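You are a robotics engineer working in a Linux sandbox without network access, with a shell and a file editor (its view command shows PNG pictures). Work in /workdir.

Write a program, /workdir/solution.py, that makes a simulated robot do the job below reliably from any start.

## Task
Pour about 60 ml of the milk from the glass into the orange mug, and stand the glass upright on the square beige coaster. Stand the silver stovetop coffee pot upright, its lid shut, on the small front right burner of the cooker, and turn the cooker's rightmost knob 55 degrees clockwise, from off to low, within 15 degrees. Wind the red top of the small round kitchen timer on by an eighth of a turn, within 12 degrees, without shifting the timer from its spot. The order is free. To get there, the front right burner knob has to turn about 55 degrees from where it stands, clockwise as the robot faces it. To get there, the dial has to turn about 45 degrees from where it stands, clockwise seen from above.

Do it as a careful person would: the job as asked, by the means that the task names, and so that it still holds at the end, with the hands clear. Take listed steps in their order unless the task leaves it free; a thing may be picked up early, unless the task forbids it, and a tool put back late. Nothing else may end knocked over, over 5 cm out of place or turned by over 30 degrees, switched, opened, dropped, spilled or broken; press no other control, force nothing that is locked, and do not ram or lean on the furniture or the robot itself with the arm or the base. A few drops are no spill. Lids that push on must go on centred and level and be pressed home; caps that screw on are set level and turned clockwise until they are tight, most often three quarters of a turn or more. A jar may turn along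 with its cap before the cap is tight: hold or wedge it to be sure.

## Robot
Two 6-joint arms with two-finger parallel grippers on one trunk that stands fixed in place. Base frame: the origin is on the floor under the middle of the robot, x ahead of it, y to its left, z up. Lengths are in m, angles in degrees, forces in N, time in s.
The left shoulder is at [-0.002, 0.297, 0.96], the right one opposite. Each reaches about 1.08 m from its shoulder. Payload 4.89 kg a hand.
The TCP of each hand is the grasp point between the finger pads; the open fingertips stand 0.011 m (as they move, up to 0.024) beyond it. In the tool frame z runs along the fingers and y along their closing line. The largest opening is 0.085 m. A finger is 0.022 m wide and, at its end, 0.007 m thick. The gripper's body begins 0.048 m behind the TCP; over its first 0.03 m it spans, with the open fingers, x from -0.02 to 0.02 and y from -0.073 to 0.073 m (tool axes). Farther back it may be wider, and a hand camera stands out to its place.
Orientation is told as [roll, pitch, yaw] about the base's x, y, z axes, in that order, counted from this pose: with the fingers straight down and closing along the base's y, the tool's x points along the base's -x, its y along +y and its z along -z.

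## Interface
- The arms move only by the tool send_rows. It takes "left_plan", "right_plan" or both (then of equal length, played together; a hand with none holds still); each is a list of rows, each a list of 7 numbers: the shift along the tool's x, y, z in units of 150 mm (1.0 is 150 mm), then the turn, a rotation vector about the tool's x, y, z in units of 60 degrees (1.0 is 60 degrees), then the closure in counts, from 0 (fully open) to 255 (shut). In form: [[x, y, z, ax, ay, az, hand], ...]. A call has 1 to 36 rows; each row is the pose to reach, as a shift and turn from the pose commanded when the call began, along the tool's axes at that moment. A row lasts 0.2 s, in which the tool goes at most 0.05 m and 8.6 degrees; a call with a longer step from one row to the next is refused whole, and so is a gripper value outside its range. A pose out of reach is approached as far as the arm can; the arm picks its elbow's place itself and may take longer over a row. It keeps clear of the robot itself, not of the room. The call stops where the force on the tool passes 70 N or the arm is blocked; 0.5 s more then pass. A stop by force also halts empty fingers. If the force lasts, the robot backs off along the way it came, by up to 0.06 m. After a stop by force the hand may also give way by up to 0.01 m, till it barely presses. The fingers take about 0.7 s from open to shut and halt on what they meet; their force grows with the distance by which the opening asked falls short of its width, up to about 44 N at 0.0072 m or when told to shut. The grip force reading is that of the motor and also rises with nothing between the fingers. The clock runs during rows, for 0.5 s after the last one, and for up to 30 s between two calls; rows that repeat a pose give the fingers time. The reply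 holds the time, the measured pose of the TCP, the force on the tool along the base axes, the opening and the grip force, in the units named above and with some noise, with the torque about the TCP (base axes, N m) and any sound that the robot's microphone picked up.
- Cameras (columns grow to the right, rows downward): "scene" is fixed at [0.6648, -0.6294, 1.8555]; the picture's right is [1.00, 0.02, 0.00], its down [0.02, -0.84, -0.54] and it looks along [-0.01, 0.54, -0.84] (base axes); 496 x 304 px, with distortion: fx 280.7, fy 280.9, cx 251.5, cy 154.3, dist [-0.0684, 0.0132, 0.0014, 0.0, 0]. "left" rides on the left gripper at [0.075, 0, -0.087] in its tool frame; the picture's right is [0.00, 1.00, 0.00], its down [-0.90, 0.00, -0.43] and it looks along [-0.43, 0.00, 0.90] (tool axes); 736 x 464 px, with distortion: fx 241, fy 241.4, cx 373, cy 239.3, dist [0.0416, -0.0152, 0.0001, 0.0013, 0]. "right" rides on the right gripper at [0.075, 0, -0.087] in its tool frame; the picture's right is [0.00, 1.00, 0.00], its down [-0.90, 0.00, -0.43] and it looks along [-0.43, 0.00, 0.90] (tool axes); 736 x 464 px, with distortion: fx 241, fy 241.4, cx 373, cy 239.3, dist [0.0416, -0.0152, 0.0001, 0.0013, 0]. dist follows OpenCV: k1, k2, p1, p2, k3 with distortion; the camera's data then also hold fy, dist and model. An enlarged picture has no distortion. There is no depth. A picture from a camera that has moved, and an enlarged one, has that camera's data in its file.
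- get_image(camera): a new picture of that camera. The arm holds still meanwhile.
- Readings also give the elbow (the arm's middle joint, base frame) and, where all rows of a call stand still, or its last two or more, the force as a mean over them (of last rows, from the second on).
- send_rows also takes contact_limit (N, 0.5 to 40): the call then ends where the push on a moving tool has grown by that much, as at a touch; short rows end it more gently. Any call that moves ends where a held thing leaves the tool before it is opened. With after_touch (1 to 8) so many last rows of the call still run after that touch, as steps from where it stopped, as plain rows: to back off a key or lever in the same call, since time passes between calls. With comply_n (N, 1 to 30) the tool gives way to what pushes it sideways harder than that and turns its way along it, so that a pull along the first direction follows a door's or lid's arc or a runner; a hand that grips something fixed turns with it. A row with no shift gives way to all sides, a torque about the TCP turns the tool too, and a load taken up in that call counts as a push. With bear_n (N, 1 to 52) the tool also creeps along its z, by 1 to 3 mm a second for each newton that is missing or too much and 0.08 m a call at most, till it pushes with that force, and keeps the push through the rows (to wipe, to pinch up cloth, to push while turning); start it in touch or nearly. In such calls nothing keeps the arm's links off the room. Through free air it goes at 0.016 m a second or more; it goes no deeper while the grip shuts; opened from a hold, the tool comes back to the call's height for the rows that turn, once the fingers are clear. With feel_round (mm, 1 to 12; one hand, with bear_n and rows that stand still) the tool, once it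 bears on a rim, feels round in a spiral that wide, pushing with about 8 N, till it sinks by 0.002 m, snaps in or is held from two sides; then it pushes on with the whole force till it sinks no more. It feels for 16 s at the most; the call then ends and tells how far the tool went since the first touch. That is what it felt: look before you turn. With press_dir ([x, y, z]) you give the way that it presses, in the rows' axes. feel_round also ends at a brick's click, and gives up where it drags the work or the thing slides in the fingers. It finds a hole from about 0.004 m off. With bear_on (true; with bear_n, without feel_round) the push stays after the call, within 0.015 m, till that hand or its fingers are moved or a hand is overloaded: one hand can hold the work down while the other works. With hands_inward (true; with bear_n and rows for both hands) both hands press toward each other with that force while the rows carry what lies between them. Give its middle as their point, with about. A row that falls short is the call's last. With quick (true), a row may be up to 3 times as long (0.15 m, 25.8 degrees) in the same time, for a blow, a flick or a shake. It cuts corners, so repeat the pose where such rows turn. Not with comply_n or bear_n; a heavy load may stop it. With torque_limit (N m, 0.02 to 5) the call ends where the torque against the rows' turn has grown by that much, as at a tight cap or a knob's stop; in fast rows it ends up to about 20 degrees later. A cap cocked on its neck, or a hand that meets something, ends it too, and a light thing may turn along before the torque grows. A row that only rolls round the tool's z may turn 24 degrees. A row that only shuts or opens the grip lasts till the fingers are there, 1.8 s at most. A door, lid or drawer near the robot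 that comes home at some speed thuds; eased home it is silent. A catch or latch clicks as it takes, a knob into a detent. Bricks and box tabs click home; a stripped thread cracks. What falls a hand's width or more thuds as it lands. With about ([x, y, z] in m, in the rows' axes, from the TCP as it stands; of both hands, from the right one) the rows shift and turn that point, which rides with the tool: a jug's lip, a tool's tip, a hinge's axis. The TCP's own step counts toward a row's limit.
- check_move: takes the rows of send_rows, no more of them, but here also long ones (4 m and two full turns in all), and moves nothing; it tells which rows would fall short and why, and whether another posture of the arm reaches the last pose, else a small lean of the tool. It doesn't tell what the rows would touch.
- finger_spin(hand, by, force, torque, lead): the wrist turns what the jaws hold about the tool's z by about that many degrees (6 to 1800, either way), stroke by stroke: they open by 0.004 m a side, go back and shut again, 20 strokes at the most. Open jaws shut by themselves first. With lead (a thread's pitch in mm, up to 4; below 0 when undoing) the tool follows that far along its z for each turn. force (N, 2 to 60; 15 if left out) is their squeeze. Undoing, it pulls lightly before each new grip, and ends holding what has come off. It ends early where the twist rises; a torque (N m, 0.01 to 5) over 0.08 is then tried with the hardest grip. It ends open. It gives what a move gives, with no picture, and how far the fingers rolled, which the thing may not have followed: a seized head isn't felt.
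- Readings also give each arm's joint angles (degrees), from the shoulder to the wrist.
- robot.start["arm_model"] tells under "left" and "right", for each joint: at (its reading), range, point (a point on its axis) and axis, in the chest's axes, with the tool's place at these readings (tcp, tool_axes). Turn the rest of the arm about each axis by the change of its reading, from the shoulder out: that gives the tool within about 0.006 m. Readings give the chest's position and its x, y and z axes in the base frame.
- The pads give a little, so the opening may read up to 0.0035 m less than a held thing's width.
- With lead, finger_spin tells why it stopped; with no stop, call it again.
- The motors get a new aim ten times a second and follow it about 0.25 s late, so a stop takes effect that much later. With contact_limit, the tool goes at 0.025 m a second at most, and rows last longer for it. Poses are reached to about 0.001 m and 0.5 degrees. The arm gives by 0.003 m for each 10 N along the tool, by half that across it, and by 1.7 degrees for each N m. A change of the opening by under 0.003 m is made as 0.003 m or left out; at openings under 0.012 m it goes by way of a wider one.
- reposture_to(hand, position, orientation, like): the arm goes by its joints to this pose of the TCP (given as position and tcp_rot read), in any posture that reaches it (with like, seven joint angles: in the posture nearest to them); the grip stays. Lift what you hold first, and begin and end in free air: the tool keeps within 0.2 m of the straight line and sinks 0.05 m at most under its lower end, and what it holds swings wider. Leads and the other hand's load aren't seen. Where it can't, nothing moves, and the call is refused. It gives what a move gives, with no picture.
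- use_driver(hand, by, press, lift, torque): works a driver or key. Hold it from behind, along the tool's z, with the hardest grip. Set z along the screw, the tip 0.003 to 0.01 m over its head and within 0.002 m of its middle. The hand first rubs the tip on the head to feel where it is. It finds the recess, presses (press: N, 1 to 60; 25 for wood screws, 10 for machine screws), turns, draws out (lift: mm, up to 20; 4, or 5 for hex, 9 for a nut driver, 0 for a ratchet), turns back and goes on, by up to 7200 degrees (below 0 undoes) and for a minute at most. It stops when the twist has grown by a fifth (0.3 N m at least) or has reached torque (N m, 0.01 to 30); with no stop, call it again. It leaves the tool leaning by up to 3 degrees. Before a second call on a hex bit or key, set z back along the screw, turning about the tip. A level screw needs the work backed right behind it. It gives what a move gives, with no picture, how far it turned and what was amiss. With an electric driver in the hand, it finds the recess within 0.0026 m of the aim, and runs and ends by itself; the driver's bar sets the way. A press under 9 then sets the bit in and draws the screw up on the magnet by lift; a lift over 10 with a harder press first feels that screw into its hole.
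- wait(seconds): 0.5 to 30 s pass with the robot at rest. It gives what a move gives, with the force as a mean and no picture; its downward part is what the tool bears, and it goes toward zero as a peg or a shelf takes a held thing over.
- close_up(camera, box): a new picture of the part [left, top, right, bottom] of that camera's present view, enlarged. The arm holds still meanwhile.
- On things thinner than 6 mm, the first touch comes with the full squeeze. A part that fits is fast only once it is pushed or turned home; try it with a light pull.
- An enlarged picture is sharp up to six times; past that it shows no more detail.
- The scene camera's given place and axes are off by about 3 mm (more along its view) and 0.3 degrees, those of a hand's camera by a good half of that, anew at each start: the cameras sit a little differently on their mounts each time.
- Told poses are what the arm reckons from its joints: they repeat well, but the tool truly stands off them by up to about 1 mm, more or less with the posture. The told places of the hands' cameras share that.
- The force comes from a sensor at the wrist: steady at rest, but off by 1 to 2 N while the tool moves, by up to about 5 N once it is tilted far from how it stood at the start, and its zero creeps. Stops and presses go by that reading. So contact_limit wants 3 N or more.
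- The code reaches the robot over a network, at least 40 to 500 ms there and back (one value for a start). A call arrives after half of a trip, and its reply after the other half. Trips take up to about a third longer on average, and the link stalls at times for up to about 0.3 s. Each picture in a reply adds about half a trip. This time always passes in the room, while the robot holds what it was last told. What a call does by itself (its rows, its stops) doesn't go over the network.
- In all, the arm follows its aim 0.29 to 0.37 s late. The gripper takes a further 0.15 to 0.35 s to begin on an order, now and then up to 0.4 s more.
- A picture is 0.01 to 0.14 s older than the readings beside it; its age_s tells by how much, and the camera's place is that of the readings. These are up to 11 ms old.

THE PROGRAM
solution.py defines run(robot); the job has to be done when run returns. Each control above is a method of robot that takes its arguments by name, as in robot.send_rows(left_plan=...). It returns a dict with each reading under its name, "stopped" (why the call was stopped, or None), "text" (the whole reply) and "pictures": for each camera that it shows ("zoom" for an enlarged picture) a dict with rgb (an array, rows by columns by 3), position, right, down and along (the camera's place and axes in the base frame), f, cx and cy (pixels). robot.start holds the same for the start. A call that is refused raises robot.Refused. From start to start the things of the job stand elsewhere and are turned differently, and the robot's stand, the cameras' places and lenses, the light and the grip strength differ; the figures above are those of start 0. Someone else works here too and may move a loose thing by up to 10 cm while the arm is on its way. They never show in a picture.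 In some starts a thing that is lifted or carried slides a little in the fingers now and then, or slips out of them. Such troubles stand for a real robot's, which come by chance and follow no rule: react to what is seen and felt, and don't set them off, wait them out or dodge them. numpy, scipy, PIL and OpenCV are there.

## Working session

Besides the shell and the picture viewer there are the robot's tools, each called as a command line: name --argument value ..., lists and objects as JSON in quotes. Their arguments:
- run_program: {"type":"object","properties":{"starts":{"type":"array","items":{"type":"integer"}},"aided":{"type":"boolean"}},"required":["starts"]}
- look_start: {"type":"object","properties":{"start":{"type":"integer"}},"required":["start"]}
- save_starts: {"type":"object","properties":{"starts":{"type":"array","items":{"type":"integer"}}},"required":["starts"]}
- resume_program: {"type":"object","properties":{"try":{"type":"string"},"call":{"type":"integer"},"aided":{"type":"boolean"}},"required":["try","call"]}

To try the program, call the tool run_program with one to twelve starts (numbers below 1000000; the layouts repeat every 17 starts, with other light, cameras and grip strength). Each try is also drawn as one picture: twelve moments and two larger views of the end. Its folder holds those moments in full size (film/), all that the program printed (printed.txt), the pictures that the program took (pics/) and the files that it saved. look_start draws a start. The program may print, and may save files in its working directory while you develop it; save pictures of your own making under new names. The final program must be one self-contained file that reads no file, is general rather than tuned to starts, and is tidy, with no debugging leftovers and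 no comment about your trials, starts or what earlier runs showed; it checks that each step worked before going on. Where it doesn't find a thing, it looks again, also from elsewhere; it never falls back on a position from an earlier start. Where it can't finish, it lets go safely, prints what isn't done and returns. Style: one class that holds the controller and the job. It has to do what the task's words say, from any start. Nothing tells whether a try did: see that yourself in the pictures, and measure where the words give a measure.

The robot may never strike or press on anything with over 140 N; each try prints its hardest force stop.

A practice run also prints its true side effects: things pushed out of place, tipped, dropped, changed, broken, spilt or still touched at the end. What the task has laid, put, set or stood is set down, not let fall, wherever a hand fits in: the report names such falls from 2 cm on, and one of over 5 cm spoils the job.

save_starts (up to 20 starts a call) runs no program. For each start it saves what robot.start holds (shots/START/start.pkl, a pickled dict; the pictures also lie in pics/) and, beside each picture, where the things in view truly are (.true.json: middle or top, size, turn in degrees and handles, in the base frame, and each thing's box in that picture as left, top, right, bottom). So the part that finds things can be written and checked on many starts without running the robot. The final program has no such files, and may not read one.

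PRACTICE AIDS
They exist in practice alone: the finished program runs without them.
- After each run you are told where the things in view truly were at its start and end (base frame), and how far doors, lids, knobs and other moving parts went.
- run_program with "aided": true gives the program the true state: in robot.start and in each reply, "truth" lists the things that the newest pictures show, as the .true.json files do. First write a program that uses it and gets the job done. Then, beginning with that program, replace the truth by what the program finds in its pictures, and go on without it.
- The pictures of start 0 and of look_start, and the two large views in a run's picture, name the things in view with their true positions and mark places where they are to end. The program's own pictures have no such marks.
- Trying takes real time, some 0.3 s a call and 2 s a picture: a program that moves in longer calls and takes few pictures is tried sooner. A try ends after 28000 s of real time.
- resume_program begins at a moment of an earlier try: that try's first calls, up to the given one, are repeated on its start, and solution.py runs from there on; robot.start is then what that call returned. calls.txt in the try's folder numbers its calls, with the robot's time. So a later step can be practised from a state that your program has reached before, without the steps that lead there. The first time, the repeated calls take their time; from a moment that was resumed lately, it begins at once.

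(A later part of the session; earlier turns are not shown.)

run_program --starts '[28,29,30,31,32,34,50,52]' --aided true

```text
start 28: the program ran to its end; ended at 257 s after 235 calls; force stops 0; side effects: timer was pushed out of place; picture: runs/011_start28/film.png
truly, at the start (base frame, m): milk glass middle [0.742, -0.479, 0.96], turned -91.0 degrees; mug middle [0.936, -0.18, 0.958], turned 173.0 degrees; coaster middle [0.677, -0.318, 0.913], turned -23.0 degrees; stovetop coffee pot middle [0.866, 0.034, 0.985], turned 13.0 degrees; front right burner top [0.645, 0.28, 0.928], turned -90.0 degrees; front right burner knob middle [1.005, 0.16, 1.05], turned to 0.0 degrees (shut 0.0, open 165.0); dial middle [0.623, -0.006, 0.958], turned to 0.0 degrees (shut 0.0, open 355.0); kitchen timer middle [0.623, -0.006, 0.927], turned -60.0 degrees
truly, at the end (base frame, m): milk glass middle [0.679, -0.32, 0.967], turned -77.0 degrees; mug middle [0.936, -0.18, 0.958], turned 173.0 degrees; coaster middle [0.677, -0.318, 0.913], turned -23.0 degrees; stovetop coffee pot middle [0.665, 0.273, 1.003], turned -13.0 degrees; front right burner top [0.645, 0.28, 0.928], turned -90.0 degrees; front right burner knob middle [1.005, 0.16, 1.05], turned to 55.8 degrees (shut 0.0, open 165.0); dial middle [0.675, -0.047, 0.958], turned to 126.7 degrees (shut 0.0, open 355.0); kitchen timer middle [0.675, -0.047, 0.927], turned -44.0 degrees; stovetop coffee pot lid middle [0.646, 0.275, 1.083], turned to -0.0 degrees (shut 0.0, open 105.0)
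truly, parts that move: front right burner knob turns from 0 (shut) to 165 (open) degrees: 0 at the start, 0 to 55.8 on the way, 55.8 at the end; dial turns from 0 (shut) to 355 (open) degrees: 0 at the start, 0 to 127.6 on the way, 126.7 at the end; stovetop coffee pot lid turns from 0 (shut) to 105 (open) degrees: -0 at the start, -0 to -0 on the way, -0 at the end; back right burner knob turns from 0 (shut) to 165 (open) degrees: 0 at the start, 0 to 0 on the way, 0 at the end; pan cabinet drawer slides from 0 (shut) to 404 (open) mm: 0 at the start, 0 to 0 on the way, 0 at the end; nutmeg shaker flap turns from 0 (shut) to 130 (open) degrees: -0 at the start, -0 to -0 on the way, -0 at the end; cloves shaker flap turns from 0 (shut) to 130 (open) degrees: -0 at the start, -0 to -0 on the way, -0 at the end; oven knob turns from 0 (shut) to 240 (open) degrees: 0 at the start, 0 to 0 on the way, 0 at the end
Trouble: the fingers met something on their way to the pot.
pour az 15 gamma 70 lift 11 onset 54.0 end 70.7 milk 122.7 -> [61.7] N [-0.05 -0.06 -0.68 -0.68]
Trouble: the fingers met something on their way to the pot.
poured 61.1 of 123 knob 54 wound 45 t 256
The job is done.

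start 29: the program ran to its end; ended at 278 s after 199 calls; force stops 0; side effects: none; picture: runs/011_start29/film.png
truly, at the start (base frame, m): milk glass middle [0.586, -0.434, 0.96], turned 97.0 degrees; mug middle [0.903, -0.144, 0.958], turned 26.0 degrees; coaster middle [0.712, -0.213, 0.913], turned 97.0 degrees; stovetop coffee pot middle [0.705, 0.043, 0.985], turned 67.0 degrees; front right burner top [0.595, 0.33, 0.928], turned -90.0 degrees; front right burner knob middle [0.955, 0.21, 1.05], turned to 0.0 degrees (shut 0.0, open 165.0); dial middle [0.519, -0.099, 0.958], turned to 0.0 degrees (shut 0.0, open 355.0); kitchen timer middle [0.519, -0.099, 0.927], turned 148.0 degrees; stovetop coffee pot lid middle [0.698, 0.024, 1.065], turned to -0.0 degrees (shut 0.0, open 105.0)
truly, at the end (base frame, m): milk glass middle [0.71, -0.214, 0.967], turned 121.0 degrees; mug middle [0.903, -0.144, 0.958], turned 26.0 degrees; coaster middle [0.712, -0.213, 0.913], turned 97.0 degrees; stovetop coffee pot middle [0.599, 0.35, 1.003], turned 85.0 degrees; front right burner top [0.595, 0.33, 0.928], turned -90.0 degrees; front right burner knob middle [0.955, 0.21, 1.05], turned to 56.0 degrees (shut 0.0, open 165.0); dial middle [0.52, -0.099, 0.958], turned to 46.3 degrees (shut 0.0, open 355.0); kitchen timer middle [0.52, -0.099, 0.927], turned 147.0 degrees; stovetop coffee pot lid middle [0.599, 0.331, 1.083], turned to -0.0 degrees (shut 0.0, open 105.0)
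truly, parts that move: front right burner knob turns from 0 (shut) to 165 (open) degrees: 0 at the start, 0 to 56 on the way, 56 at the end; dial turns from 0 (shut) to 355 (open) degrees: 0 at the start, 0 to 47.5 on the way, 46.3 at the end; stovetop coffee pot lid turns from 0 (shut) to 105 (open) degrees: -0 at the start, -0 to -0 on the way, -0 at the end; back right burner knob turns from 0 (shut) to 165 (open) degrees: 0 at the start, 0 to 0 on the way, 0 at the end; pan cabinet drawer slides from 0 (shut) to 404 (open) mm: 0 at the start, 0 to 0 on the way, 0 at the end; oven knob turns from 0 (shut) to 240 (open) degrees: 0 at the start, 0 to 0 on the way, 0 at the end; dill shaker flap turns from 0 (shut) to 130 (open) degrees: -0 at the start, -0 to -0 on the way, -0 at the end
pour az 8 gamma -60 lift 10 onset 55.6 end 72.3 milk 116.2 -> [50.4] N [4.6  4.6  4.05 4.04]
Trouble: there is no room to set down the glass.
poured 65.8 of 116 knob 55 wound 47 t 277
The job is done.

start 30: the program ran to its end; ended at 234 s after 169 calls; force stops 0; side effects: none; picture: runs/011_start30/film.png
truly, at the start (base frame, m): milk glass middle [0.937, -0.307, 0.96], turned -93.0 degrees; mug middle [0.977, -0.104, 0.958], turned -72.0 degrees; coaster middle [0.823, -0.326, 0.913], turned -37.0 degrees; stovetop coffee pot middle [0.816, -0.02, 0.985], turned -70.0 degrees; front right burner top [0.645, 0.28, 0.928], turned -90.0 degrees; front right burner knob middle [1.005, 0.16, 1.05], turned to 0.0 degrees (shut 0.0, open 165.0); dial middle [0.607, -0.059, 0.958], turned to 0.0 degrees (shut 0.0, open 355.0); kitchen timer middle [0.607, -0.059, 0.927], turned 2.0 degrees; carrot end middle [0.565, -0.749, 0.925], turned 180.0 degrees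; scrap dish middle [0.58, -0.75, 0.931], turned -180.0 degrees; celery end middle [0.589, -0.737, 0.924], turned -180.0 degrees; lemon rind middle [0.586, -0.761, 0.924], turned -178.0 degrees
truly, at the end (base frame, m): milk glass middle [0.821, -0.326, 0.967], turned -95.0 degrees; mug middle [0.977, -0.104, 0.958], turned -72.0 degrees; coaster middle [0.823, -0.326, 0.913], turned -37.0 degrees; stovetop coffee pot middle [0.657, 0.265, 1.003], turned -51.0 degrees; front right burner top [0.645, 0.28, 0.928], turned -90.0 degrees; front right burner knob middle [1.005, 0.16, 1.05], turned to 55.7 degrees (shut 0.0, open 165.0); dial middle [0.607, -0.059, 0.958], turned to 45.7 degrees (shut 0.0, open 355.0); kitchen timer middle [0.607, -0.059, 0.927], turned 2.0 degrees; stovetop coffee pot lid middle [0.643, 0.278, 1.083], turned to -0.0 degrees (shut 0.0, open 105.0)
truly, parts that move: front right burner knob turns from 0 (shut) to 165 (open) degrees: 0 at the start, 0 to 55.7 on the way, 55.7 at the end; dial turns from 0 (shut) to 355 (open) degrees: 0 at the start, 0 to 46.9 on the way, 45.7 at the end; stovetop coffee pot lid turns from 0 (shut) to 105 (open) degrees: -0 at the start, -0 to -0 on the way, -0 at the end; back right burner knob turns from 0 (shut) to 165 (open) degrees: 0 at the start, 0 to 0 on the way, 0 at the end; pan cabinet drawer slides from 0 (shut) to 404 (open) mm: 0 at the start, 0 to 0 on the way, 0 at the end; oven knob turns from 0 (shut) to 240 (open) degrees: 0 at the start, 0 to 0 on the way, 0 at the end; nutmeg shaker flap turns from 0 (shut) to 130 (open) degrees: -0 at the start, -0 to -0 on the way, -0 at the end; dill shaker flap turns from 0 (shut) to 130 (open) degrees: -0 at the start, -0 to -0 on the way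, -0 at the end
pour az 20 gamma -80 lift 14 onset 49.0 end 66.4 milk 141.4 -> [79.3] N [3.11 3.13 1.85 1.87]
poured 62.1 of 141 knob 55 wound 46 t 233
The job is done.

start 31: the program ran to its end; ended at 199 s after 139 calls; force stops 0; side effects: none; picture: runs/011_start31/film.png
truly, at the start (base frame, m): milk glass middle [0.807, -0.203, 0.96], turned -103.0 degrees; mug middle [0.825, -0.038, 0.958], turned 155.0 degrees; coaster middle [0.496, -0.386, 0.913], turned 3.0 degrees; stovetop coffee pot middle [0.661, 0.033, 0.985], turned 5.0 degrees; front right burner top [0.595, 0.28, 0.928], turned -90.0 degrees; front right burner knob middle [0.955, 0.16, 1.05], turned to 0.0 degrees (shut 0.0, open 165.0); dial middle [0.533, -0.137, 0.958], turned to 0.0 degrees (shut 0.0, open 355.0); kitchen timer middle [0.533, -0.137, 0.927], turned 119.0 degrees; stovetop coffee pot lid middle [0.642, 0.029, 1.065], turned to -0.0 degrees (shut 0.0, open 105.0)
truly, at the end (base frame, m): milk glass middle [0.493, -0.384, 0.967], turned -139.0 degrees; mug middle [0.825, -0.038, 0.958], turned 155.0 degrees; coaster middle [0.496, -0.386, 0.913], turned 3.0 degrees; stovetop coffee pot middle [0.616, 0.277, 1.003], turned 2.0 degrees; front right burner top [0.595, 0.28, 0.928], turned -90.0 degrees; front right burner knob middle [0.955, 0.16, 1.05], turned to 55.7 degrees (shut 0.0, open 165.0); dial middle [0.534, -0.136, 0.958], turned to 44.8 degrees (shut 0.0, open 355.0); kitchen timer middle [0.534, -0.136, 0.927], turned 118.0 degrees; stovetop coffee pot lid middle [0.597, 0.275, 1.083], turned to -0.0 degrees (shut 0.0, open 105.0)
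truly, parts that move: front right burner knob turns from 0 (shut) to 165 (open) degrees: 0 at the start, 0 to 55.7 on the way, 55.7 at the end; dial turns from 0 (shut) to 355 (open) degrees: 0 at the start, 0 to 46 on the way, 44.8 at the end; stovetop coffee pot lid turns from 0 (shut) to 105 (open) degrees: -0 at the start, -0 to -0 on the way, -0 at the end; pan cabinet drawer slides from 0 (shut) to 404 (open) mm: 0 at the start, 0 to 0 on the way, 0 at the end; back right burner knob turns from 0 (shut) to 165 (open) degrees: 0 at the start, 0 to 0 on the way, 0 at the end; oven knob turns from 0 (shut) to 240 (open) degrees: 0 at the start, 0 to 0 on the way, 0 at the end
pour az 25 gamma 60 lift 11 onset 54.2 end 70.9 milk 121.9 -> [57.2] N [2.24 2.24 1.72 1.72]
poured 64.8 of 122 knob 55 wound 45 t 198
The job is done.

start 32: the program ran to its end; ended at 281 s after 252 calls; force stops 0; side effects: none; picture: runs/011_start32/film.png
truly, at the start (base frame, m): milk glass middle [0.928, -0.212, 0.96], turned 147.0 degrees; mug middle [0.79, 0.012, 0.958], turned -68.0 degrees; coaster middle [0.635, -0.288, 0.913], turned 68.0 degrees; stovetop coffee pot middle [0.628, 0.059, 0.985], turned 90.0 degrees; front right burner top [0.595, 0.33, 0.928], turned -90.0 degrees; front right burner knob middle [0.955, 0.21, 1.05], turned to 0.0 degrees (shut 0.0, open 165.0); dial middle [0.533, -0.063, 0.958], turned to 0.0 degrees (shut 0.0, open 355.0); kitchen timer middle [0.533, -0.063, 0.927], turned 88.0 degrees; stovetop coffee pot lid middle [0.63, 0.04, 1.065], turned to -0.0 degrees (shut 0.0, open 105.0); carrot end middle [0.514, -0.699, 0.925], turned 180.0 degrees; scrap dish middle [0.53, -0.7, 0.931], turned -180.0 degrees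; celery end middle [0.539, -0.687, 0.924], turned -180.0 degrees; lemon rind middle [0.536, -0.712, 0.924], turned -178.0 degrees
truly, at the end (base frame, m): milk glass middle [0.633, -0.287, 0.967], turned 144.0 degrees; mug middle [0.79, 0.012, 0.958], turned -68.0 degrees; coaster middle [0.635, -0.288, 0.913], turned 68.0 degrees; stovetop coffee pot middle [0.593, 0.349, 1.003], turned 92.0 degrees; front right burner top [0.595, 0.33, 0.928], turned -90.0 degrees; front right burner knob middle [0.955, 0.21, 1.05], turned to 55.9 degrees (shut 0.0, open 165.0); dial middle [0.533, -0.062, 0.958], turned to 46.2 degrees (shut 0.0, open 355.0); kitchen timer middle [0.533, -0.062, 0.927], turned 88.0 degrees; stovetop coffee pot lid middle [0.595, 0.329, 1.083], turned to -0.0 degrees (shut 0.0, open 105.0); pan cabinet drawer middle [0.664, -0.19, 0.745], slid to 0.0 (shut 0.0, open 0.404); salt shaker middle [0.838, -0.4, 0.944], turned 90.0 degrees
truly, parts that move: front right burner knob turns from 0 (shut) to 165 (open) degrees: 0 at the start, 0 to 55.9 on the way, 55.9 at the end; dial turns from 0 (shut) to 355 (open) degrees: 0 at the start, 0 to 46.9 on the way, 46.2 at the end; stovetop coffee pot lid turns from 0 (shut) to 105 (open) degrees: -0 at the start, -0 to -0 on the way, -0 at the end; back right burner knob turns from 0 (shut) to 165 (open) degrees: 0 at the start, 0 to 0 on the way, 0 at the end; pan cabinet drawer slides from 0 (shut) to 404 (open) mm: 0 at the start, 0 to 0 on the way, 0 at the end; oven knob turns from 0 (shut) to 240 (open) degrees: 0 at the start, 0 to 0 on the way, 0 at the end; cloves shaker flap turns from 0 (shut) to 130 (open) degrees: -0 at the start, -0 to -0 on the way, -0 at the end
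pour az 32 gamma -60 lift 15 onset 48.0 end 65.6 milk 144.8 -> [145.6 146.4 143.9 142.2 140.6] N []
pour az 32 gamma -60 lift 15 onset 48.3 end 65.8 milk 143.9 -> [145.6 146.4 143.9 142.2 140.6 139.7] N [2.63 2.65]
pour az 32 gamma -60 lift 15 onset 48.5 end 66.0 milk 143.1 -> [145.6 146.4 143.9 142.2 140.6 139.7 141.4] N []
pour az 32 gamma -60 lift 15 onset 48.8 end 66.2 milk 142.2 -> [145.6 146.4 143.9 142.2 140.6 139.7 141.4 140.6] N [2.75 2.72]
pour az 32 gamma -60 lift 15 onset 48.9 end 66.3 milk 141.8 -> [145.6 146.4 143.9 142.2 140.6 139.7 141.4 140.6 141.4] N []
pour az 22 gamma 60 lift 15 onset 49.0 end 66.4 milk 141.4 -> [82.4] N [2.93 2.9  2.   1.99]
Trouble: the right arm has no clear way.
poured 62.1 of 141 knob 55 wound 47 t 281
Giving up: the right arm has no clear way.
The job is done.

start 34: the program ran to its end; ended at 207 s after 160 calls; force stops 0; side effects: none; picture: runs/011_start34/film.png
truly, at the start (base frame, m): milk glass middle [0.96, -0.265, 0.96], turned 173.0 degrees; mug middle [0.956, -0.074, 0.958], turned -154.0 degrees; coaster middle [0.732, -0.392, 0.913], turned 144.0 degrees; stovetop coffee pot middle [0.757, 0.025, 0.985], turned 54.0 degrees; front right burner top [0.645, 0.28, 0.928], turned -90.0 degrees; front right burner knob middle [1.005, 0.16, 1.05], turned to 0.0 degrees (shut 0.0, open 165.0); dial middle [0.691, -0.279, 0.958], turned to 0.0 degrees (shut 0.0, open 355.0); kitchen timer middle [0.691, -0.279, 0.927], turned -5.0 degrees; carrot end middle [0.564, -0.749, 0.925], turned 180.0 degrees
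truly, at the end (base frame, m): milk glass middle [0.729, -0.392, 0.967], turned 174.0 degrees; mug middle [0.956, -0.074, 0.958], turned -154.0 degrees; coaster middle [0.732, -0.392, 0.913], turned 144.0 degrees; stovetop coffee pot middle [0.662, 0.29, 1.003], turned 36.0 degrees; front right burner top [0.645, 0.28, 0.928], turned -90.0 degrees; front right burner knob middle [1.005, 0.16, 1.05], turned to 56.0 degrees (shut 0.0, open 165.0); dial middle [0.691, -0.279, 0.958], turned to 45.9 degrees (shut 0.0, open 355.0); kitchen timer middle [0.691, -0.279, 0.927], turned -5.0 degrees; stovetop coffee pot lid middle [0.647, 0.278, 1.083], turned to -0.0 degrees (shut 0.0, open 105.0)
truly, parts that move: front right burner knob turns from 0 (shut) to 165 (open) degrees: 0 at the start, 0 to 56 on the way, 56 at the end; dial turns from 0 (shut) to 355 (open) degrees: 0 at the start, 0 to 47 on the way, 45.9 at the end; stovetop coffee pot lid turns from 0 (shut) to 105 (open) degrees: -0 at the start, -0 to -0 on the way, -0 at the end; pan cabinet drawer slides from 0 (shut) to 404 (open) mm: 0 at the start, 0 to 0 on the way, 0 at the end; back right burner knob turns from 0 (shut) to 165 (open) degrees: 0 at the start, 0 to 0 on the way, 0 at the end; oven knob turns from 0 (shut) to 240 (open) degrees: 0 at the start, 0 to 0 on the way, 0 at the end; cloves shaker flap turns from 0 (shut) to 130 (open) degrees: -0 at the start, -0 to -0 on the way, -0 at the end; nutmeg shaker flap turns from 0 (shut) to 130 (open) degrees: -0 at the start, -0 to -0 on the way, -0 at the end
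pour az 21 gamma -80 lift 14 onset 51.8 end 68.6 milk 131.4 -> [132.2 130.6 129.7 132.2 130.6] N [2.44 2.41]
pour az 21 gamma -80 lift 12 onset 52.0 end 68.8 milk 130.6 -> [66.2] N [2.32 2.28 1.65 1.67]
poured 62.8 of 131 knob 56 wound 47 t 207
The job is done.

start 50: the program ran to its end; ended at 200 s after 182 calls; force stops 0; side effects: none; picture: runs/011_start50/film.png
truly, at the start (base frame, m): milk glass middle [0.755, -0.182, 0.96], turned 35.0 degrees; mug middle [0.902, -0.067, 0.958], turned 37.0 degrees; coaster middle [0.668, -0.407, 0.913], turned -136.0 degrees; stovetop coffee pot middle [0.671, 0.026, 0.985], turned 156.0 degrees; front right burner top [0.645, 0.28, 0.928], turned -90.0 degrees; front right burner knob middle [1.005, 0.16, 1.05], turned to 0.0 degrees (shut 0.0, open 165.0); dial middle [0.615, -0.275, 0.958], turned to 0.0 degrees (shut 0.0, open 355.0); kitchen timer middle [0.615, -0.275, 0.927], turned 163.0 degrees; stovetop coffee pot lid middle [0.69, 0.02, 1.065], turned to -0.0 degrees (shut 0.0, open 105.0)
truly, at the end (base frame, m): milk glass middle [0.671, -0.41, 0.967], turned 49.0 degrees; mug middle [0.902, -0.067, 0.958], turned 37.0 degrees; coaster middle [0.668, -0.407, 0.913], turned -136.0 degrees; stovetop coffee pot middle [0.661, 0.29, 1.003], turned 22.0 degrees; front right burner top [0.645, 0.28, 0.928], turned -90.0 degrees; front right burner knob middle [1.005, 0.16, 1.05], turned to 55.5 degrees (shut 0.0, open 165.0); dial middle [0.617, -0.275, 0.958], turned to 46.0 degrees (shut 0.0, open 355.0); kitchen timer middle [0.617, -0.275, 0.927], turned 163.0 degrees; stovetop coffee pot lid middle [0.644, 0.281, 1.083], turned to -0.0 degrees (shut 0.0, open 105.0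)
truly, parts that move: front right burner knob turns from 0 (shut) to 165 (open) degrees: 0 at the start, 0 to 55.5 on the way, 55.5 at the end; dial turns from 0 (shut) to 355 (open) degrees: 0 at the start, 0 to 47 on the way, 46 at the end; stovetop coffee pot lid turns from 0 (shut) to 105 (open) degrees: -0 at the start, -0 to -0 on the way, -0 at the end; pan cabinet drawer slides from 0 (shut) to 404 (open) mm: 0 at the start, 0 to 0 on the way, 0 at the end; back right burner knob turns from 0 (shut) to 165 (open) degrees: 0 at the start, 0 to 0 on the way, 0 at the end; oven knob turns from 0 (shut) to 240 (open) degrees: 0 at the start, 0 to 0 on the way, 0 at the end
pour az 22 gamma 60 lift 14 onset 49.8 end 66.9 milk 138.9 -> [80.1] N [3.32 3.35 2.15 2.16]
poured 58.8 of 139 knob 55 wound 47 t 199
The job is done.

start 52: the program ran to its end; ended at 216 s after 140 calls; force stops 0; side effects: none; picture: runs/011_start52/film.png
truly, at the start (base frame, m): milk glass middle [0.727, -0.095, 0.96], turned 95.0 degrees; mug middle [0.803, 0.054, 0.958], turned 146.0 degrees; coaster middle [0.507, -0.453, 0.913], turned 115.0 degrees; stovetop coffee pot middle [0.611, 0.072, 0.985], turned -133.0 degrees; front right burner top [0.595, 0.33, 0.928], turned -90.0 degrees; front right burner knob middle [0.955, 0.21, 1.05], turned to 0.0 degrees (shut 0.0, open 165.0); dial middle [0.522, -0.194, 0.958], turned to 0.0 degrees (shut 0.0, open 355.0); kitchen timer middle [0.522, -0.194, 0.927], turned 99.0 degrees; stovetop coffee pot lid middle [0.623, 0.087, 1.065], turned to -0.0 degrees (shut 0.0, open 105.0)
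truly, at the end (base frame, m): milk glass middle [0.504, -0.448, 0.967], turned 61.0 degrees; mug middle [0.803, 0.054, 0.958], turned 146.0 degrees; coaster middle [0.507, -0.453, 0.913], turned 115.0 degrees; stovetop coffee pot middle [0.603, 0.31, 1.003], turned -80.0 degrees; front right burner top [0.595, 0.33, 0.928], turned -90.0 degrees; front right burner knob middle [0.955, 0.21, 1.05], turned to 56.0 degrees (shut 0.0, open 165.0); dial middle [0.524, -0.191, 0.958], turned to 44.8 degrees (shut 0.0, open 355.0); kitchen timer middle [0.524, -0.191, 0.927], turned 98.0 degrees; stovetop coffee pot lid middle [0.598, 0.328, 1.083], turned to -0.0 degrees (shut 0.0, open 105.0)
truly, parts that move: front right burner knob turns from 0 (shut) to 165 (open) degrees: 0 at the start, 0 to 56 on the way, 56 at the end; dial turns from 0 (shut) to 355 (open) degrees: 0 at the start, 0 to 46.4 on the way, 44.8 at the end; stovetop coffee pot lid turns from 0 (shut) to 105 (open) degrees: -0 at the start, -0 to -0 on the way, -0 at the end; back right burner knob turns from 0 (shut) to 165 (open) degrees: 0 at the start, 0 to 0 on the way, 0 at the end; pan cabinet drawer slides from 0 (shut) to 404 (open) mm: 0 at the start, 0 to 0 on the way, 0 at the end; oven knob turns from 0 (shut) to 240 (open) degrees: 0 at the start, 0 to 0 on the way, 0 at the end
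pour az 51 gamma 50 lift 15 onset 46.4 end 64.5 milk 149.8 -> [87.1] N [4.68 4.68 4.07 4.05]
poured 62.7 of 150 knob 55 wound 46 t 215
The job is done.
```

```bash
cd /workdir; cut -c1-170 runs/011_start28/log.txt | head -150
```

```text
#4 t3 cooker [0.6451072 0.2777152 0.928    ] [ 0.1 -2.3  0. ]
#10 t3 inspect timer 0.77 [ 0.624 -0.007  0.91 ] yaw 0 err [ 0.5 -1.5  0. ] [0.67 0.77 0.69]
#13 t3 inspect mug 0.74 [ 0.953 -0.184  0.91 ] yaw 174 err [-2.4 -1.6  0. ] dyaw 1 [0.56 0.74 0.61]
#16 t3 inspect pot 0.63 [0.847 0.028 0.91 ] yaw 14 err [-0.3 -2.   0. ] dyaw 1 [0.54 0.63 0.53]
#19 t3 inspect glass 0.67 [ 0.741 -0.48   0.91 ] yaw 0 err [-1.2 -0.8  0. ] [0.45 0.67 0.62]
#22 t3 inspect coaster 0.82 [ 0.676 -0.32   0.91 ] yaw -23 err [-0.6 -1.9  0. ] [0.7  0.76 0.82]
#24 t3 inspect shaker 0.39 [ 0.978 -0.452  0.91 ] yaw 0 [0.37 0.39]
#24 t3 == place_pot
#24 t3 take pot left 0.081
#29 t20 watch False 0.5s
#30 t20 spot pot True 0.56 [0.848 0.028 0.91 ] yaw 46 err [ 0.5 -1.3  0. ] dyaw 33 
#32 t23 spot pot True 0.44 [0.847 0.029 0.91 ] yaw 46 err [-1. -1.  0.] dyaw 33 
   #34 t26.6 ['stopped in row 6 (left hand): the force on the tool changed ']
#34 t27 RECOVER
#41 t37 watch False 0.5s
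#47 t37 inspect timer 0.78 [ 0.628 -0.012  0.91 ] yaw 0 err [-0.6 -1.4  0. ] [0.68 0.78 0.71]
#50 t37 inspect mug 0.75 [ 0.953 -0.184  0.91 ] yaw 174 err [-2.4 -1.6  0. ] dyaw 1 [0.59 0.75 0.63]
#53 t37 inspect pot 0.64 [0.847 0.028 0.91 ] yaw 13 err [-0.3 -1.9  0. ] dyaw -0 [0.55 0.64 0.55]
#56 t37 inspect glass 0.67 [ 0.741 -0.48   0.91 ] yaw 0 err [-1.2 -0.8  0. ] [0.43 0.67 0.63]
#59 t37 inspect coaster 0.82 [ 0.676 -0.32   0.91 ] yaw -23 err [-0.6 -1.9  0. ] [0.71 0.76 0.82]
#61 t37 inspect shaker 0.4 [ 0.979 -0.451  0.91 ] yaw 0 [0.37 0.4 ]
#61 t37 == serve_milk
#61 t37 plan pour az 15 gamma 70 lift 15 onset 48.0 end 74.0
#61 t37 take glass right 0.0635
#66 t49 watch False 0.6s
#67 t49 spot glass True 0.68 [ 0.74  -0.481  0.91 ] yaw 0 err [-2.  -2.3  0. ] [123.1]
#69 t52 spot glass True 0.62 [ 0.74  -0.481  0.91 ] yaw 0 err [-2.  -2.3  0. ] [123.1]
#72 t57 spot glass True 0.54 [ 0.741 -0.481  0.91 ] yaw 0 err [-1.1 -2.3  0. ] [122.3]
#75 t61 load glass  0.0627 [ 0.741 -0.481  0.93 ] yaw 0 err [-1.2  0.6 -0.2] tilt 0 [122.3]
#75 t61 plan pour az 15 gamma 70 lift 11 onset 54.0 end 70.7
#77 t66 load glass  0.0627 [ 0.934 -0.333  0.955] yaw 20 err [-1.8  0.1 -0.1] tilt 0 [125.6]
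#82 t66 inspect shaker 0.16 [ 0.993 -0.466  0.91 ] yaw 0 err [ 10.7 -16.4   0. ] [0.14 0.16]
#84 t66 inspect shaker 0.4 [ 0.98  -0.452  0.91 ] yaw 0 err [-2.5 -1.7  0. ] [0.14 0.4 ]
#86 t66 inspect shaker 0.39 [ 0.98  -0.452  0.91 ] yaw 0 err [-2.1 -1.7  0. ] [0.15 0.39]
#86 t66 watch False 0.9s
#87 t66 spot mug True 0.7 [ 0.954 -0.186  0.91 ] yaw 173 err [-1.2 -3.2  0. ] dyaw -0 
#93 t78 load glass  0.0627 [ 0.938 -0.294  1.003] yaw 13 err [-2.   0.3 31. ] TILT 44 tilt 44 [125.6]
#98 t78 inspect shaker 0.1 [ 0.941 -0.518  0.91 ] yaw 0 err [-41.3 -68.    0. ] [0.08 0.1 ]
#100 t78 inspect shaker 0.2 [ 0.985 -0.453  0.91 ] yaw 0 err [ 2.6 -2.9  0. ] [0.16 0.2 ]
#102 t78 inspect shaker 0.09 [ 0.9   -0.526  0.91 ] yaw 0 err [-82.5 -75.6   0. ] [0.09 0.07]
#102 t78 watch False 1.0s
#107 t96 load glass  0.0627 [ 0.934 -0.334  0.955] yaw 20 err [-2.2  0.4  0.1] tilt 0 [61.7]
#109 t100 load glass  0.0627 [ 0.677 -0.32   0.942] yaw 15 err [-2.2  0.2  0.1] tilt 0 [63.9]
#112 t100 watch False 0.6s
   #113 t104.2 ['stopped in row 9 (right hand): the force on the tool changed']
#116 t108 spot glass True 0.66 [ 0.677 -0.323  0.917] yaw 15 err [-2.2 -3.2  0. ] [61.7]
#121 t114 watch False 0.5s
#121 t114 == place_pot
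#121 t114 take pot left 0.081
#126 t122 watch False 0.6s
#127 t122 spot pot True 0.54 [0.848 0.028 0.91 ] yaw 46 err [ 0.8 -1.4  0. ] dyaw 33 
#129 t126 spot pot True 0.45 [0.847 0.029 0.91 ] yaw 46 err [-0.7 -0.9  0. ] dyaw 33 
   #131 t128.8 ['stopped in row 4 (left hand): the force on the tool changed ']
#131 t129 RECOVER
#141 t139 inspect timer 0.77 [ 0.66  -0.036  0.91 ] yaw 0 err [-0.1 -1.4  0. ] [0.69 0.77 0.72]
#144 t139 inspect timer 0.18 [ 0.641 -0.025  0.91 ] yaw 0 err [-19.1   9.8   0. ] [0.18 0.   0.06]
#144 t139 watch True 0.9s
#150 t139 inspect timer 0.77 [ 0.66  -0.036  0.91 ] yaw 0 err [-0.1 -1.   0. ] [0.69 0.77 0.72]
#153 t139 inspect mug 0.76 [ 0.953 -0.184  0.91 ] yaw 174 err [-2.8 -2.   0. ] dyaw 1 [0.58 0.76 0.61]
#156 t139 inspect pot 0.62 [0.848 0.027 0.91 ] yaw 14 err [ 0.4 -3.2  0. ] dyaw 1 [0.55 0.62 0.54]
#159 t139 inspect glass 0.63 [ 0.678 -0.321  0.917] yaw 15 err [-1.  -1.2  0. ] [0.41 0.6  0.63]
#162 t139 inspect coaster 0.55 [ 0.676 -0.32   0.91 ] yaw -22 err [-0.9 -1.6  0. ] [0.39 0.47 0.55]
#164 t139 inspect shaker 0.39 [ 0.979 -0.452  0.91 ] yaw 0 err [-3.4 -2.   0. ] [0.35 0.39]
#164 t139 == place_pot
#164 t139 take pot left 0.081
#169 t154 watch False 0.6s
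#170 t154 spot pot True 0.56 [0.848 0.029 0.91 ] yaw 46 err [ 0.1 -1.2  0. ] dyaw 33 
#172 t157 spot pot True 0.45 [0.847 0.029 0.91 ] yaw 46 err [-0.7 -1.2  0. ] dyaw 33 
#176 t166 load pot  0.0801 [0.847 0.029 0.93 ] yaw 46 err [-1.7  0.3  0.2] dyaw 33 tilt 0 
#177 t172 load pot  0.0803 [0.645 0.278 0.952] yaw 20 err [-1.1  0.8  0.6] dyaw 33 tilt 0 
#183 t172 inspect timer 0.78 [ 0.673 -0.047  0.91 ] yaw 0 err [ 0.4 -1.2  0. ] [0.61 0.78 0.73]
#186 t172 inspect timer 0.78 [ 0.673 -0.047  0.91 ] yaw 0 err [ 0.5 -1.2  0. ] [0.63 0.78 0.71]
#186 t172 watch True 0.8s
#187 t175 load pot  0.0803 [0.646 0.277 0.953] yaw 20 err [-0.8  0.6 -0.2] dyaw 33 tilt 0 
#190 t175 watch False 0.5s
   #191 t178.8 ['stopped in row 9 (left hand): the force on the tool changed ']
#194 t182 spot pot True 0.52 [0.646 0.276 0.928] yaw 20 err [-0.1 -0.9  0. ] dyaw 33 
#199 t189 watch False 0.5s
#199 t189 == turn_knob
#202 t198 knob 0.0 (0.0, array([-1.4, -1.1, -1.3]))
   #206 t207.7 ['heard: click']
#209 t212 knob 54.2 (55.8, array([-0.1, -0.1, -1.8]))
#214 t220 watch False 0.6s
#214 t220 == wind_timer
#216 t224 spot timer True 0.64 [ 0.673 -0.046  0.91 ] yaw 0 err [-0.1 -0.4  0. ] 
#216 t224 timer yaw -40.0 mark None 82.3
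#218 t228 spot timer True 0.59 [ 0.673 -0.047  0.91 ] yaw 0 err [-0.1 -0.8  0. ] 
#218 t228 timer yaw -130.0 mark None 82.0
#220 t233 spot timer True 0.7 [ 0.673 -0.046  0.91 ] yaw 0 err [-0.1 -0.3  0. ] 
#220 t233 timer yaw 40.0 mark 227 81.4
#222 t235 spot timer True 0.72 [ 0.673 -0.046  0.91 ] yaw 0 err [ 0.2 -0.3  0. ] 
#231 t253 spot timer True 0.73 [ 0.674 -0.047  0.91 ] yaw 0 err [-0.7 -0.1  0. ] 
#231 t253 timer yaw 40.0 mark 226 127.0
#235 t256 watch False 0.5s
```

View /workdir/runs/011_start28/film.png

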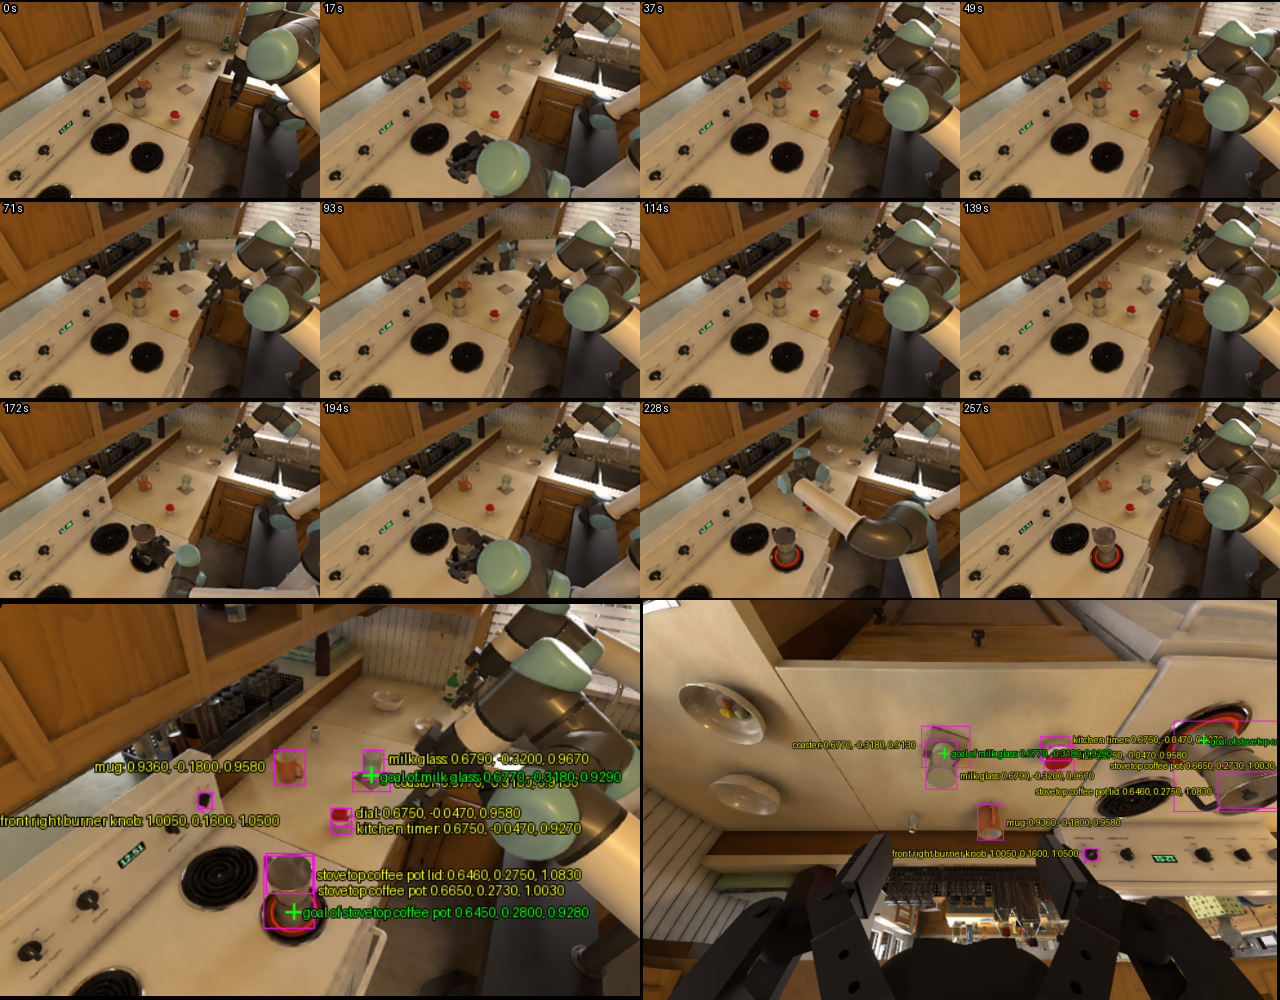

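```bash
cd /workdir; cut -c1-150 runs/011_start29/log.txt | sed -n 1,75p
```

```text
#4 t4 cooker [0.5968    0.3312832 0.928    ] [1.8 1.3 0. ]
#10 t4 inspect timer 0.77 [ 0.518 -0.098  0.91 ] yaw 0 err [-0.7  0.6  0. ] [0.74 0.77 0.71]
#13 t4 inspect mug 0.81 [ 0.885 -0.151  0.91 ] yaw 26 err [-0.2  1.4  0. ] dyaw 0 [0.68 0.75 0.81]
#16 t4 inspect pot 0.63 [0.699 0.024 0.91 ] yaw 72 err [ 1.4 -1.9  0. ] dyaw 5 [0.61 0.63 0.54]
#19 t4 inspect glass 0.61 [ 0.586 -0.433  0.91 ] yaw 0 err [-0.2  0.6  0. ] [0.54 0.56 0.61]
#22 t4 inspect coaster 0.75 [ 0.711 -0.212  0.91 ] yaw 7 err [-0.5  0.8  0. ] [0.73 0.75 0.67]
#25 t4 inspect shaker 0.6 [ 0.745 -0.396  0.91 ] yaw 0 [0.47 0.45 0.6 ]
#25 t4 == place_pot
#25 t4 take pot left 0.081
#30 t26 watch False 0.5s
#31 t26 spot pot True 0.56 [0.698 0.025 0.91 ] yaw 69 err [ 0.6 -0.8  0. ] dyaw 2 
#33 t30 spot pot True 0.5 [0.698 0.023 0.91 ] yaw 71 err [-0.  -2.5  0. ] dyaw 4 
#37 t40 load pot  0.0792 [0.698 0.023 0.929] yaw 71 err [ 0.3 -0.6  0.3] dyaw 5 tilt 0 
#38 t46 load pot  0.0792 [0.597 0.331 0.952] yaw 90 err [-0.1 -1.2 -0.1] dyaw 5 tilt 0 
#41 t46 watch False 0.5s
   #42 t50.1 ['stopped in row 9 (left hand): the force on the tool changed ']
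#45 t54 spot pot True 0.64 [0.597 0.331 0.928] yaw 90 err [-0.5  0.3  0. ] dyaw 5 
#50 t61 watch False 0.5s
#50 t61 == serve_milk
#50 t61 plan pour az 18 gamma 60 lift 15 onset 48.0 end 74.0
#50 t61 take glass right 0.0635
#55 t70 watch False 0.6s
#56 t70 spot glass True 0.47 [ 0.588 -0.433  0.91 ] yaw 0 err [2.4 0.6 0. ] [116.6]
#58 t74 spot glass True 0.41 [ 0.591 -0.434  0.91 ] yaw 0 err [ 4.6 -0.5  0. ] [110.9]
#61 t80 spot glass True 0.35 [ 0.588 -0.432  0.91 ] yaw 0 err [2.3 1.8 0. ] [115.8]
#64 t84 load glass  0.062 [ 0.588 -0.433  0.93 ] yaw 0 err [ 2.4  2.4 -0.1] tilt 0 [116.6]
#64 t84 plan pour az 8 gamma -60 lift 10 onset 55.6 end 72.3
#66 t92 load glass  0.0617 [ 0.792 -0.036  0.957] yaw 10 err [2.  3.  0.5] TILT 1 tilt 0 [116.6]
#69 t92 watch False 0.5s
#70 t92 spot mug True 0.67 [ 0.889 -0.152  0.91 ] yaw 28 err [3.  0.5 0. ] dyaw 2 
#76 t105 load glass  0.0617 [ 0.817 -0.067  1.009] yaw 17 err [ 2.1  1.8 31.2] TILT 46 tilt 46 [116.6]
#79 t105 watch False 0.5s
#84 t123 load glass  0.0617 [ 0.793 -0.037  0.956] yaw 10 err [1.4 2.3 0.9] TILT 1 tilt 0 [50.4]
#86 t127 load glass slid 0.0607 [ 0.712 -0.214  0.948] yaw 20 err [1.2 1.  3.1] TILT 3 tilt 2 [51.9]
#92 t127 inspect shaker 0.16 [ 0.701 -0.282  0.91 ] yaw 0 err [-50.3 117.7   0. ] [0.16 0.15 0.09]
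#95 t127 inspect shaker 0.23 [ 0.712 -0.319  0.91 ] yaw 0 err [-38.7  81.3   0. ] [0.23 0.11 0.08]
#98 t127 inspect shaker 0.2 [ 0.715 -0.335  0.91 ] yaw 0 err [-35.5  64.9   0. ] [0.2  0.19 0.05]
#98 t127 watch False 1.1s
#98 t127 RECOVER
   #100 t140.6 ['stopped in row 9 (right hand): the force on the tool changed']
#107 t151 watch False 0.6s
#113 t151 inspect timer 0.75 [ 0.518 -0.099  0.91 ] yaw 0 err [-0.6  0.1  0. ] [0.74 0.75 0.71]
#116 t151 inspect mug 0.82 [ 0.886 -0.152  0.91 ] yaw 25 err [0.7 1.  0. ] dyaw -1 [0.71 0.76 0.82]
#119 t151 inspect pot 0.76 [0.598 0.331 0.928] yaw 104 err [0.7 0.  0. ] dyaw 19 [0.76 0.57 0.73]
#122 t151 inspect glass 0.58 [ 0.588 -0.433  0.91 ] yaw 0 err [-0.   0.1  0. ] [0.52 0.54 0.58]
#125 t151 inspect coaster 0.72 [ 0.712 -0.213  0.91 ] yaw 7 err [-0.   0.4  0. ] [0.69 0.72 0.67]
#128 t151 inspect shaker 0.59 [ 0.745 -0.396  0.91 ] yaw 0 err [-5.5  4.1  0. ] [0.46 0.45 0.59]
#128 t151 == serve_milk
#128 t151 take glass right 0.0635
#133 t170 watch False 0.5s
#134 t170 spot glass True 0.43 [ 0.59  -0.432  0.91 ] yaw 0 err [2.  0.6 0. ] [51.2]
#136 t174 spot glass True 0.38 [ 0.59  -0.432  0.91 ] yaw 0 err [2.3 0.6 0. ] [50.4]
#139 t179 spot glass True 0.41 [ 0.59  -0.433  0.91 ] yaw 0 err [2.  0.3 0. ] [49.7]
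#142 t184 load glass  0.0611 [ 0.591 -0.432  0.93 ] yaw 0 err [ 2.6  0.7 -0.4] tilt 0 [50.4]
#144 t189 load glass  0.0611 [ 0.712 -0.212  0.942] yaw 20 err [2.1 0.8 0.1] tilt 0 [50.4]
#150 t189 inspect shaker 0.17 [ 0.698 -0.281  0.91 ] yaw 0 err [-53.  119.2   0. ] [0.17 0.16 0.1 ]
#153 t189 inspect shaker 0.26 [ 0.711 -0.318  0.91 ] yaw 0 err [-39.7  81.8   0. ] [0.26 0.11 0.08]
#156 t189 inspect shaker 0.24 [ 0.711 -0.318  0.91 ] yaw 0 err [-39.7  81.8   0. ] [0.24 0.14 0.04]
#156 t189 watch False 1.0s
   #157 t198.9 ['stopped in row 9 (right hand): the force on the tool changed']
#160 t203 spot glass True 0.46 [ 0.712 -0.212  0.917] yaw 20 err [2.1 1.6 0. ] [51.9]
#165 t210 watch False 0.5s
#165 t210 == turn_knob
#168 t220 knob 0.0 (0.0, array([-2. , -0.4,  0.1]))
   #172 t230.4 ['heard: click']
#175 t234 knob 55.4 (56.0, array([-0.5,  0.2, -0.6]))
#180 t242 watch False 0.5s
#180 t242 == wind_timer
#182 t247 spot timer True 0.75 [ 0.519 -0.099  0.91 ] yaw 0 err [0.2 0.1 0. ] 
#182 t247 timer yaw 40.0 mark None 0.0
#184 t251 spot timer True 0.71 [ 0.519 -0.098  0.91 ] yaw 0 err [-0.2  1.3  0. ] 
#184 t251 timer yaw -60.0 mark 58 0.0
#186 t253 spot timer True 0.74 [ 0.519 -0.098  0.91 ] yaw 0 err [-0.2  1.3  0. ] 
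#195 t273 spot timer True 0.69 [ 0.52  -0.097  0.91 ] yaw 0 err [-0.4  1.8  0. ] 
#195 t273 timer yaw -60.0 mark None 46.8
```

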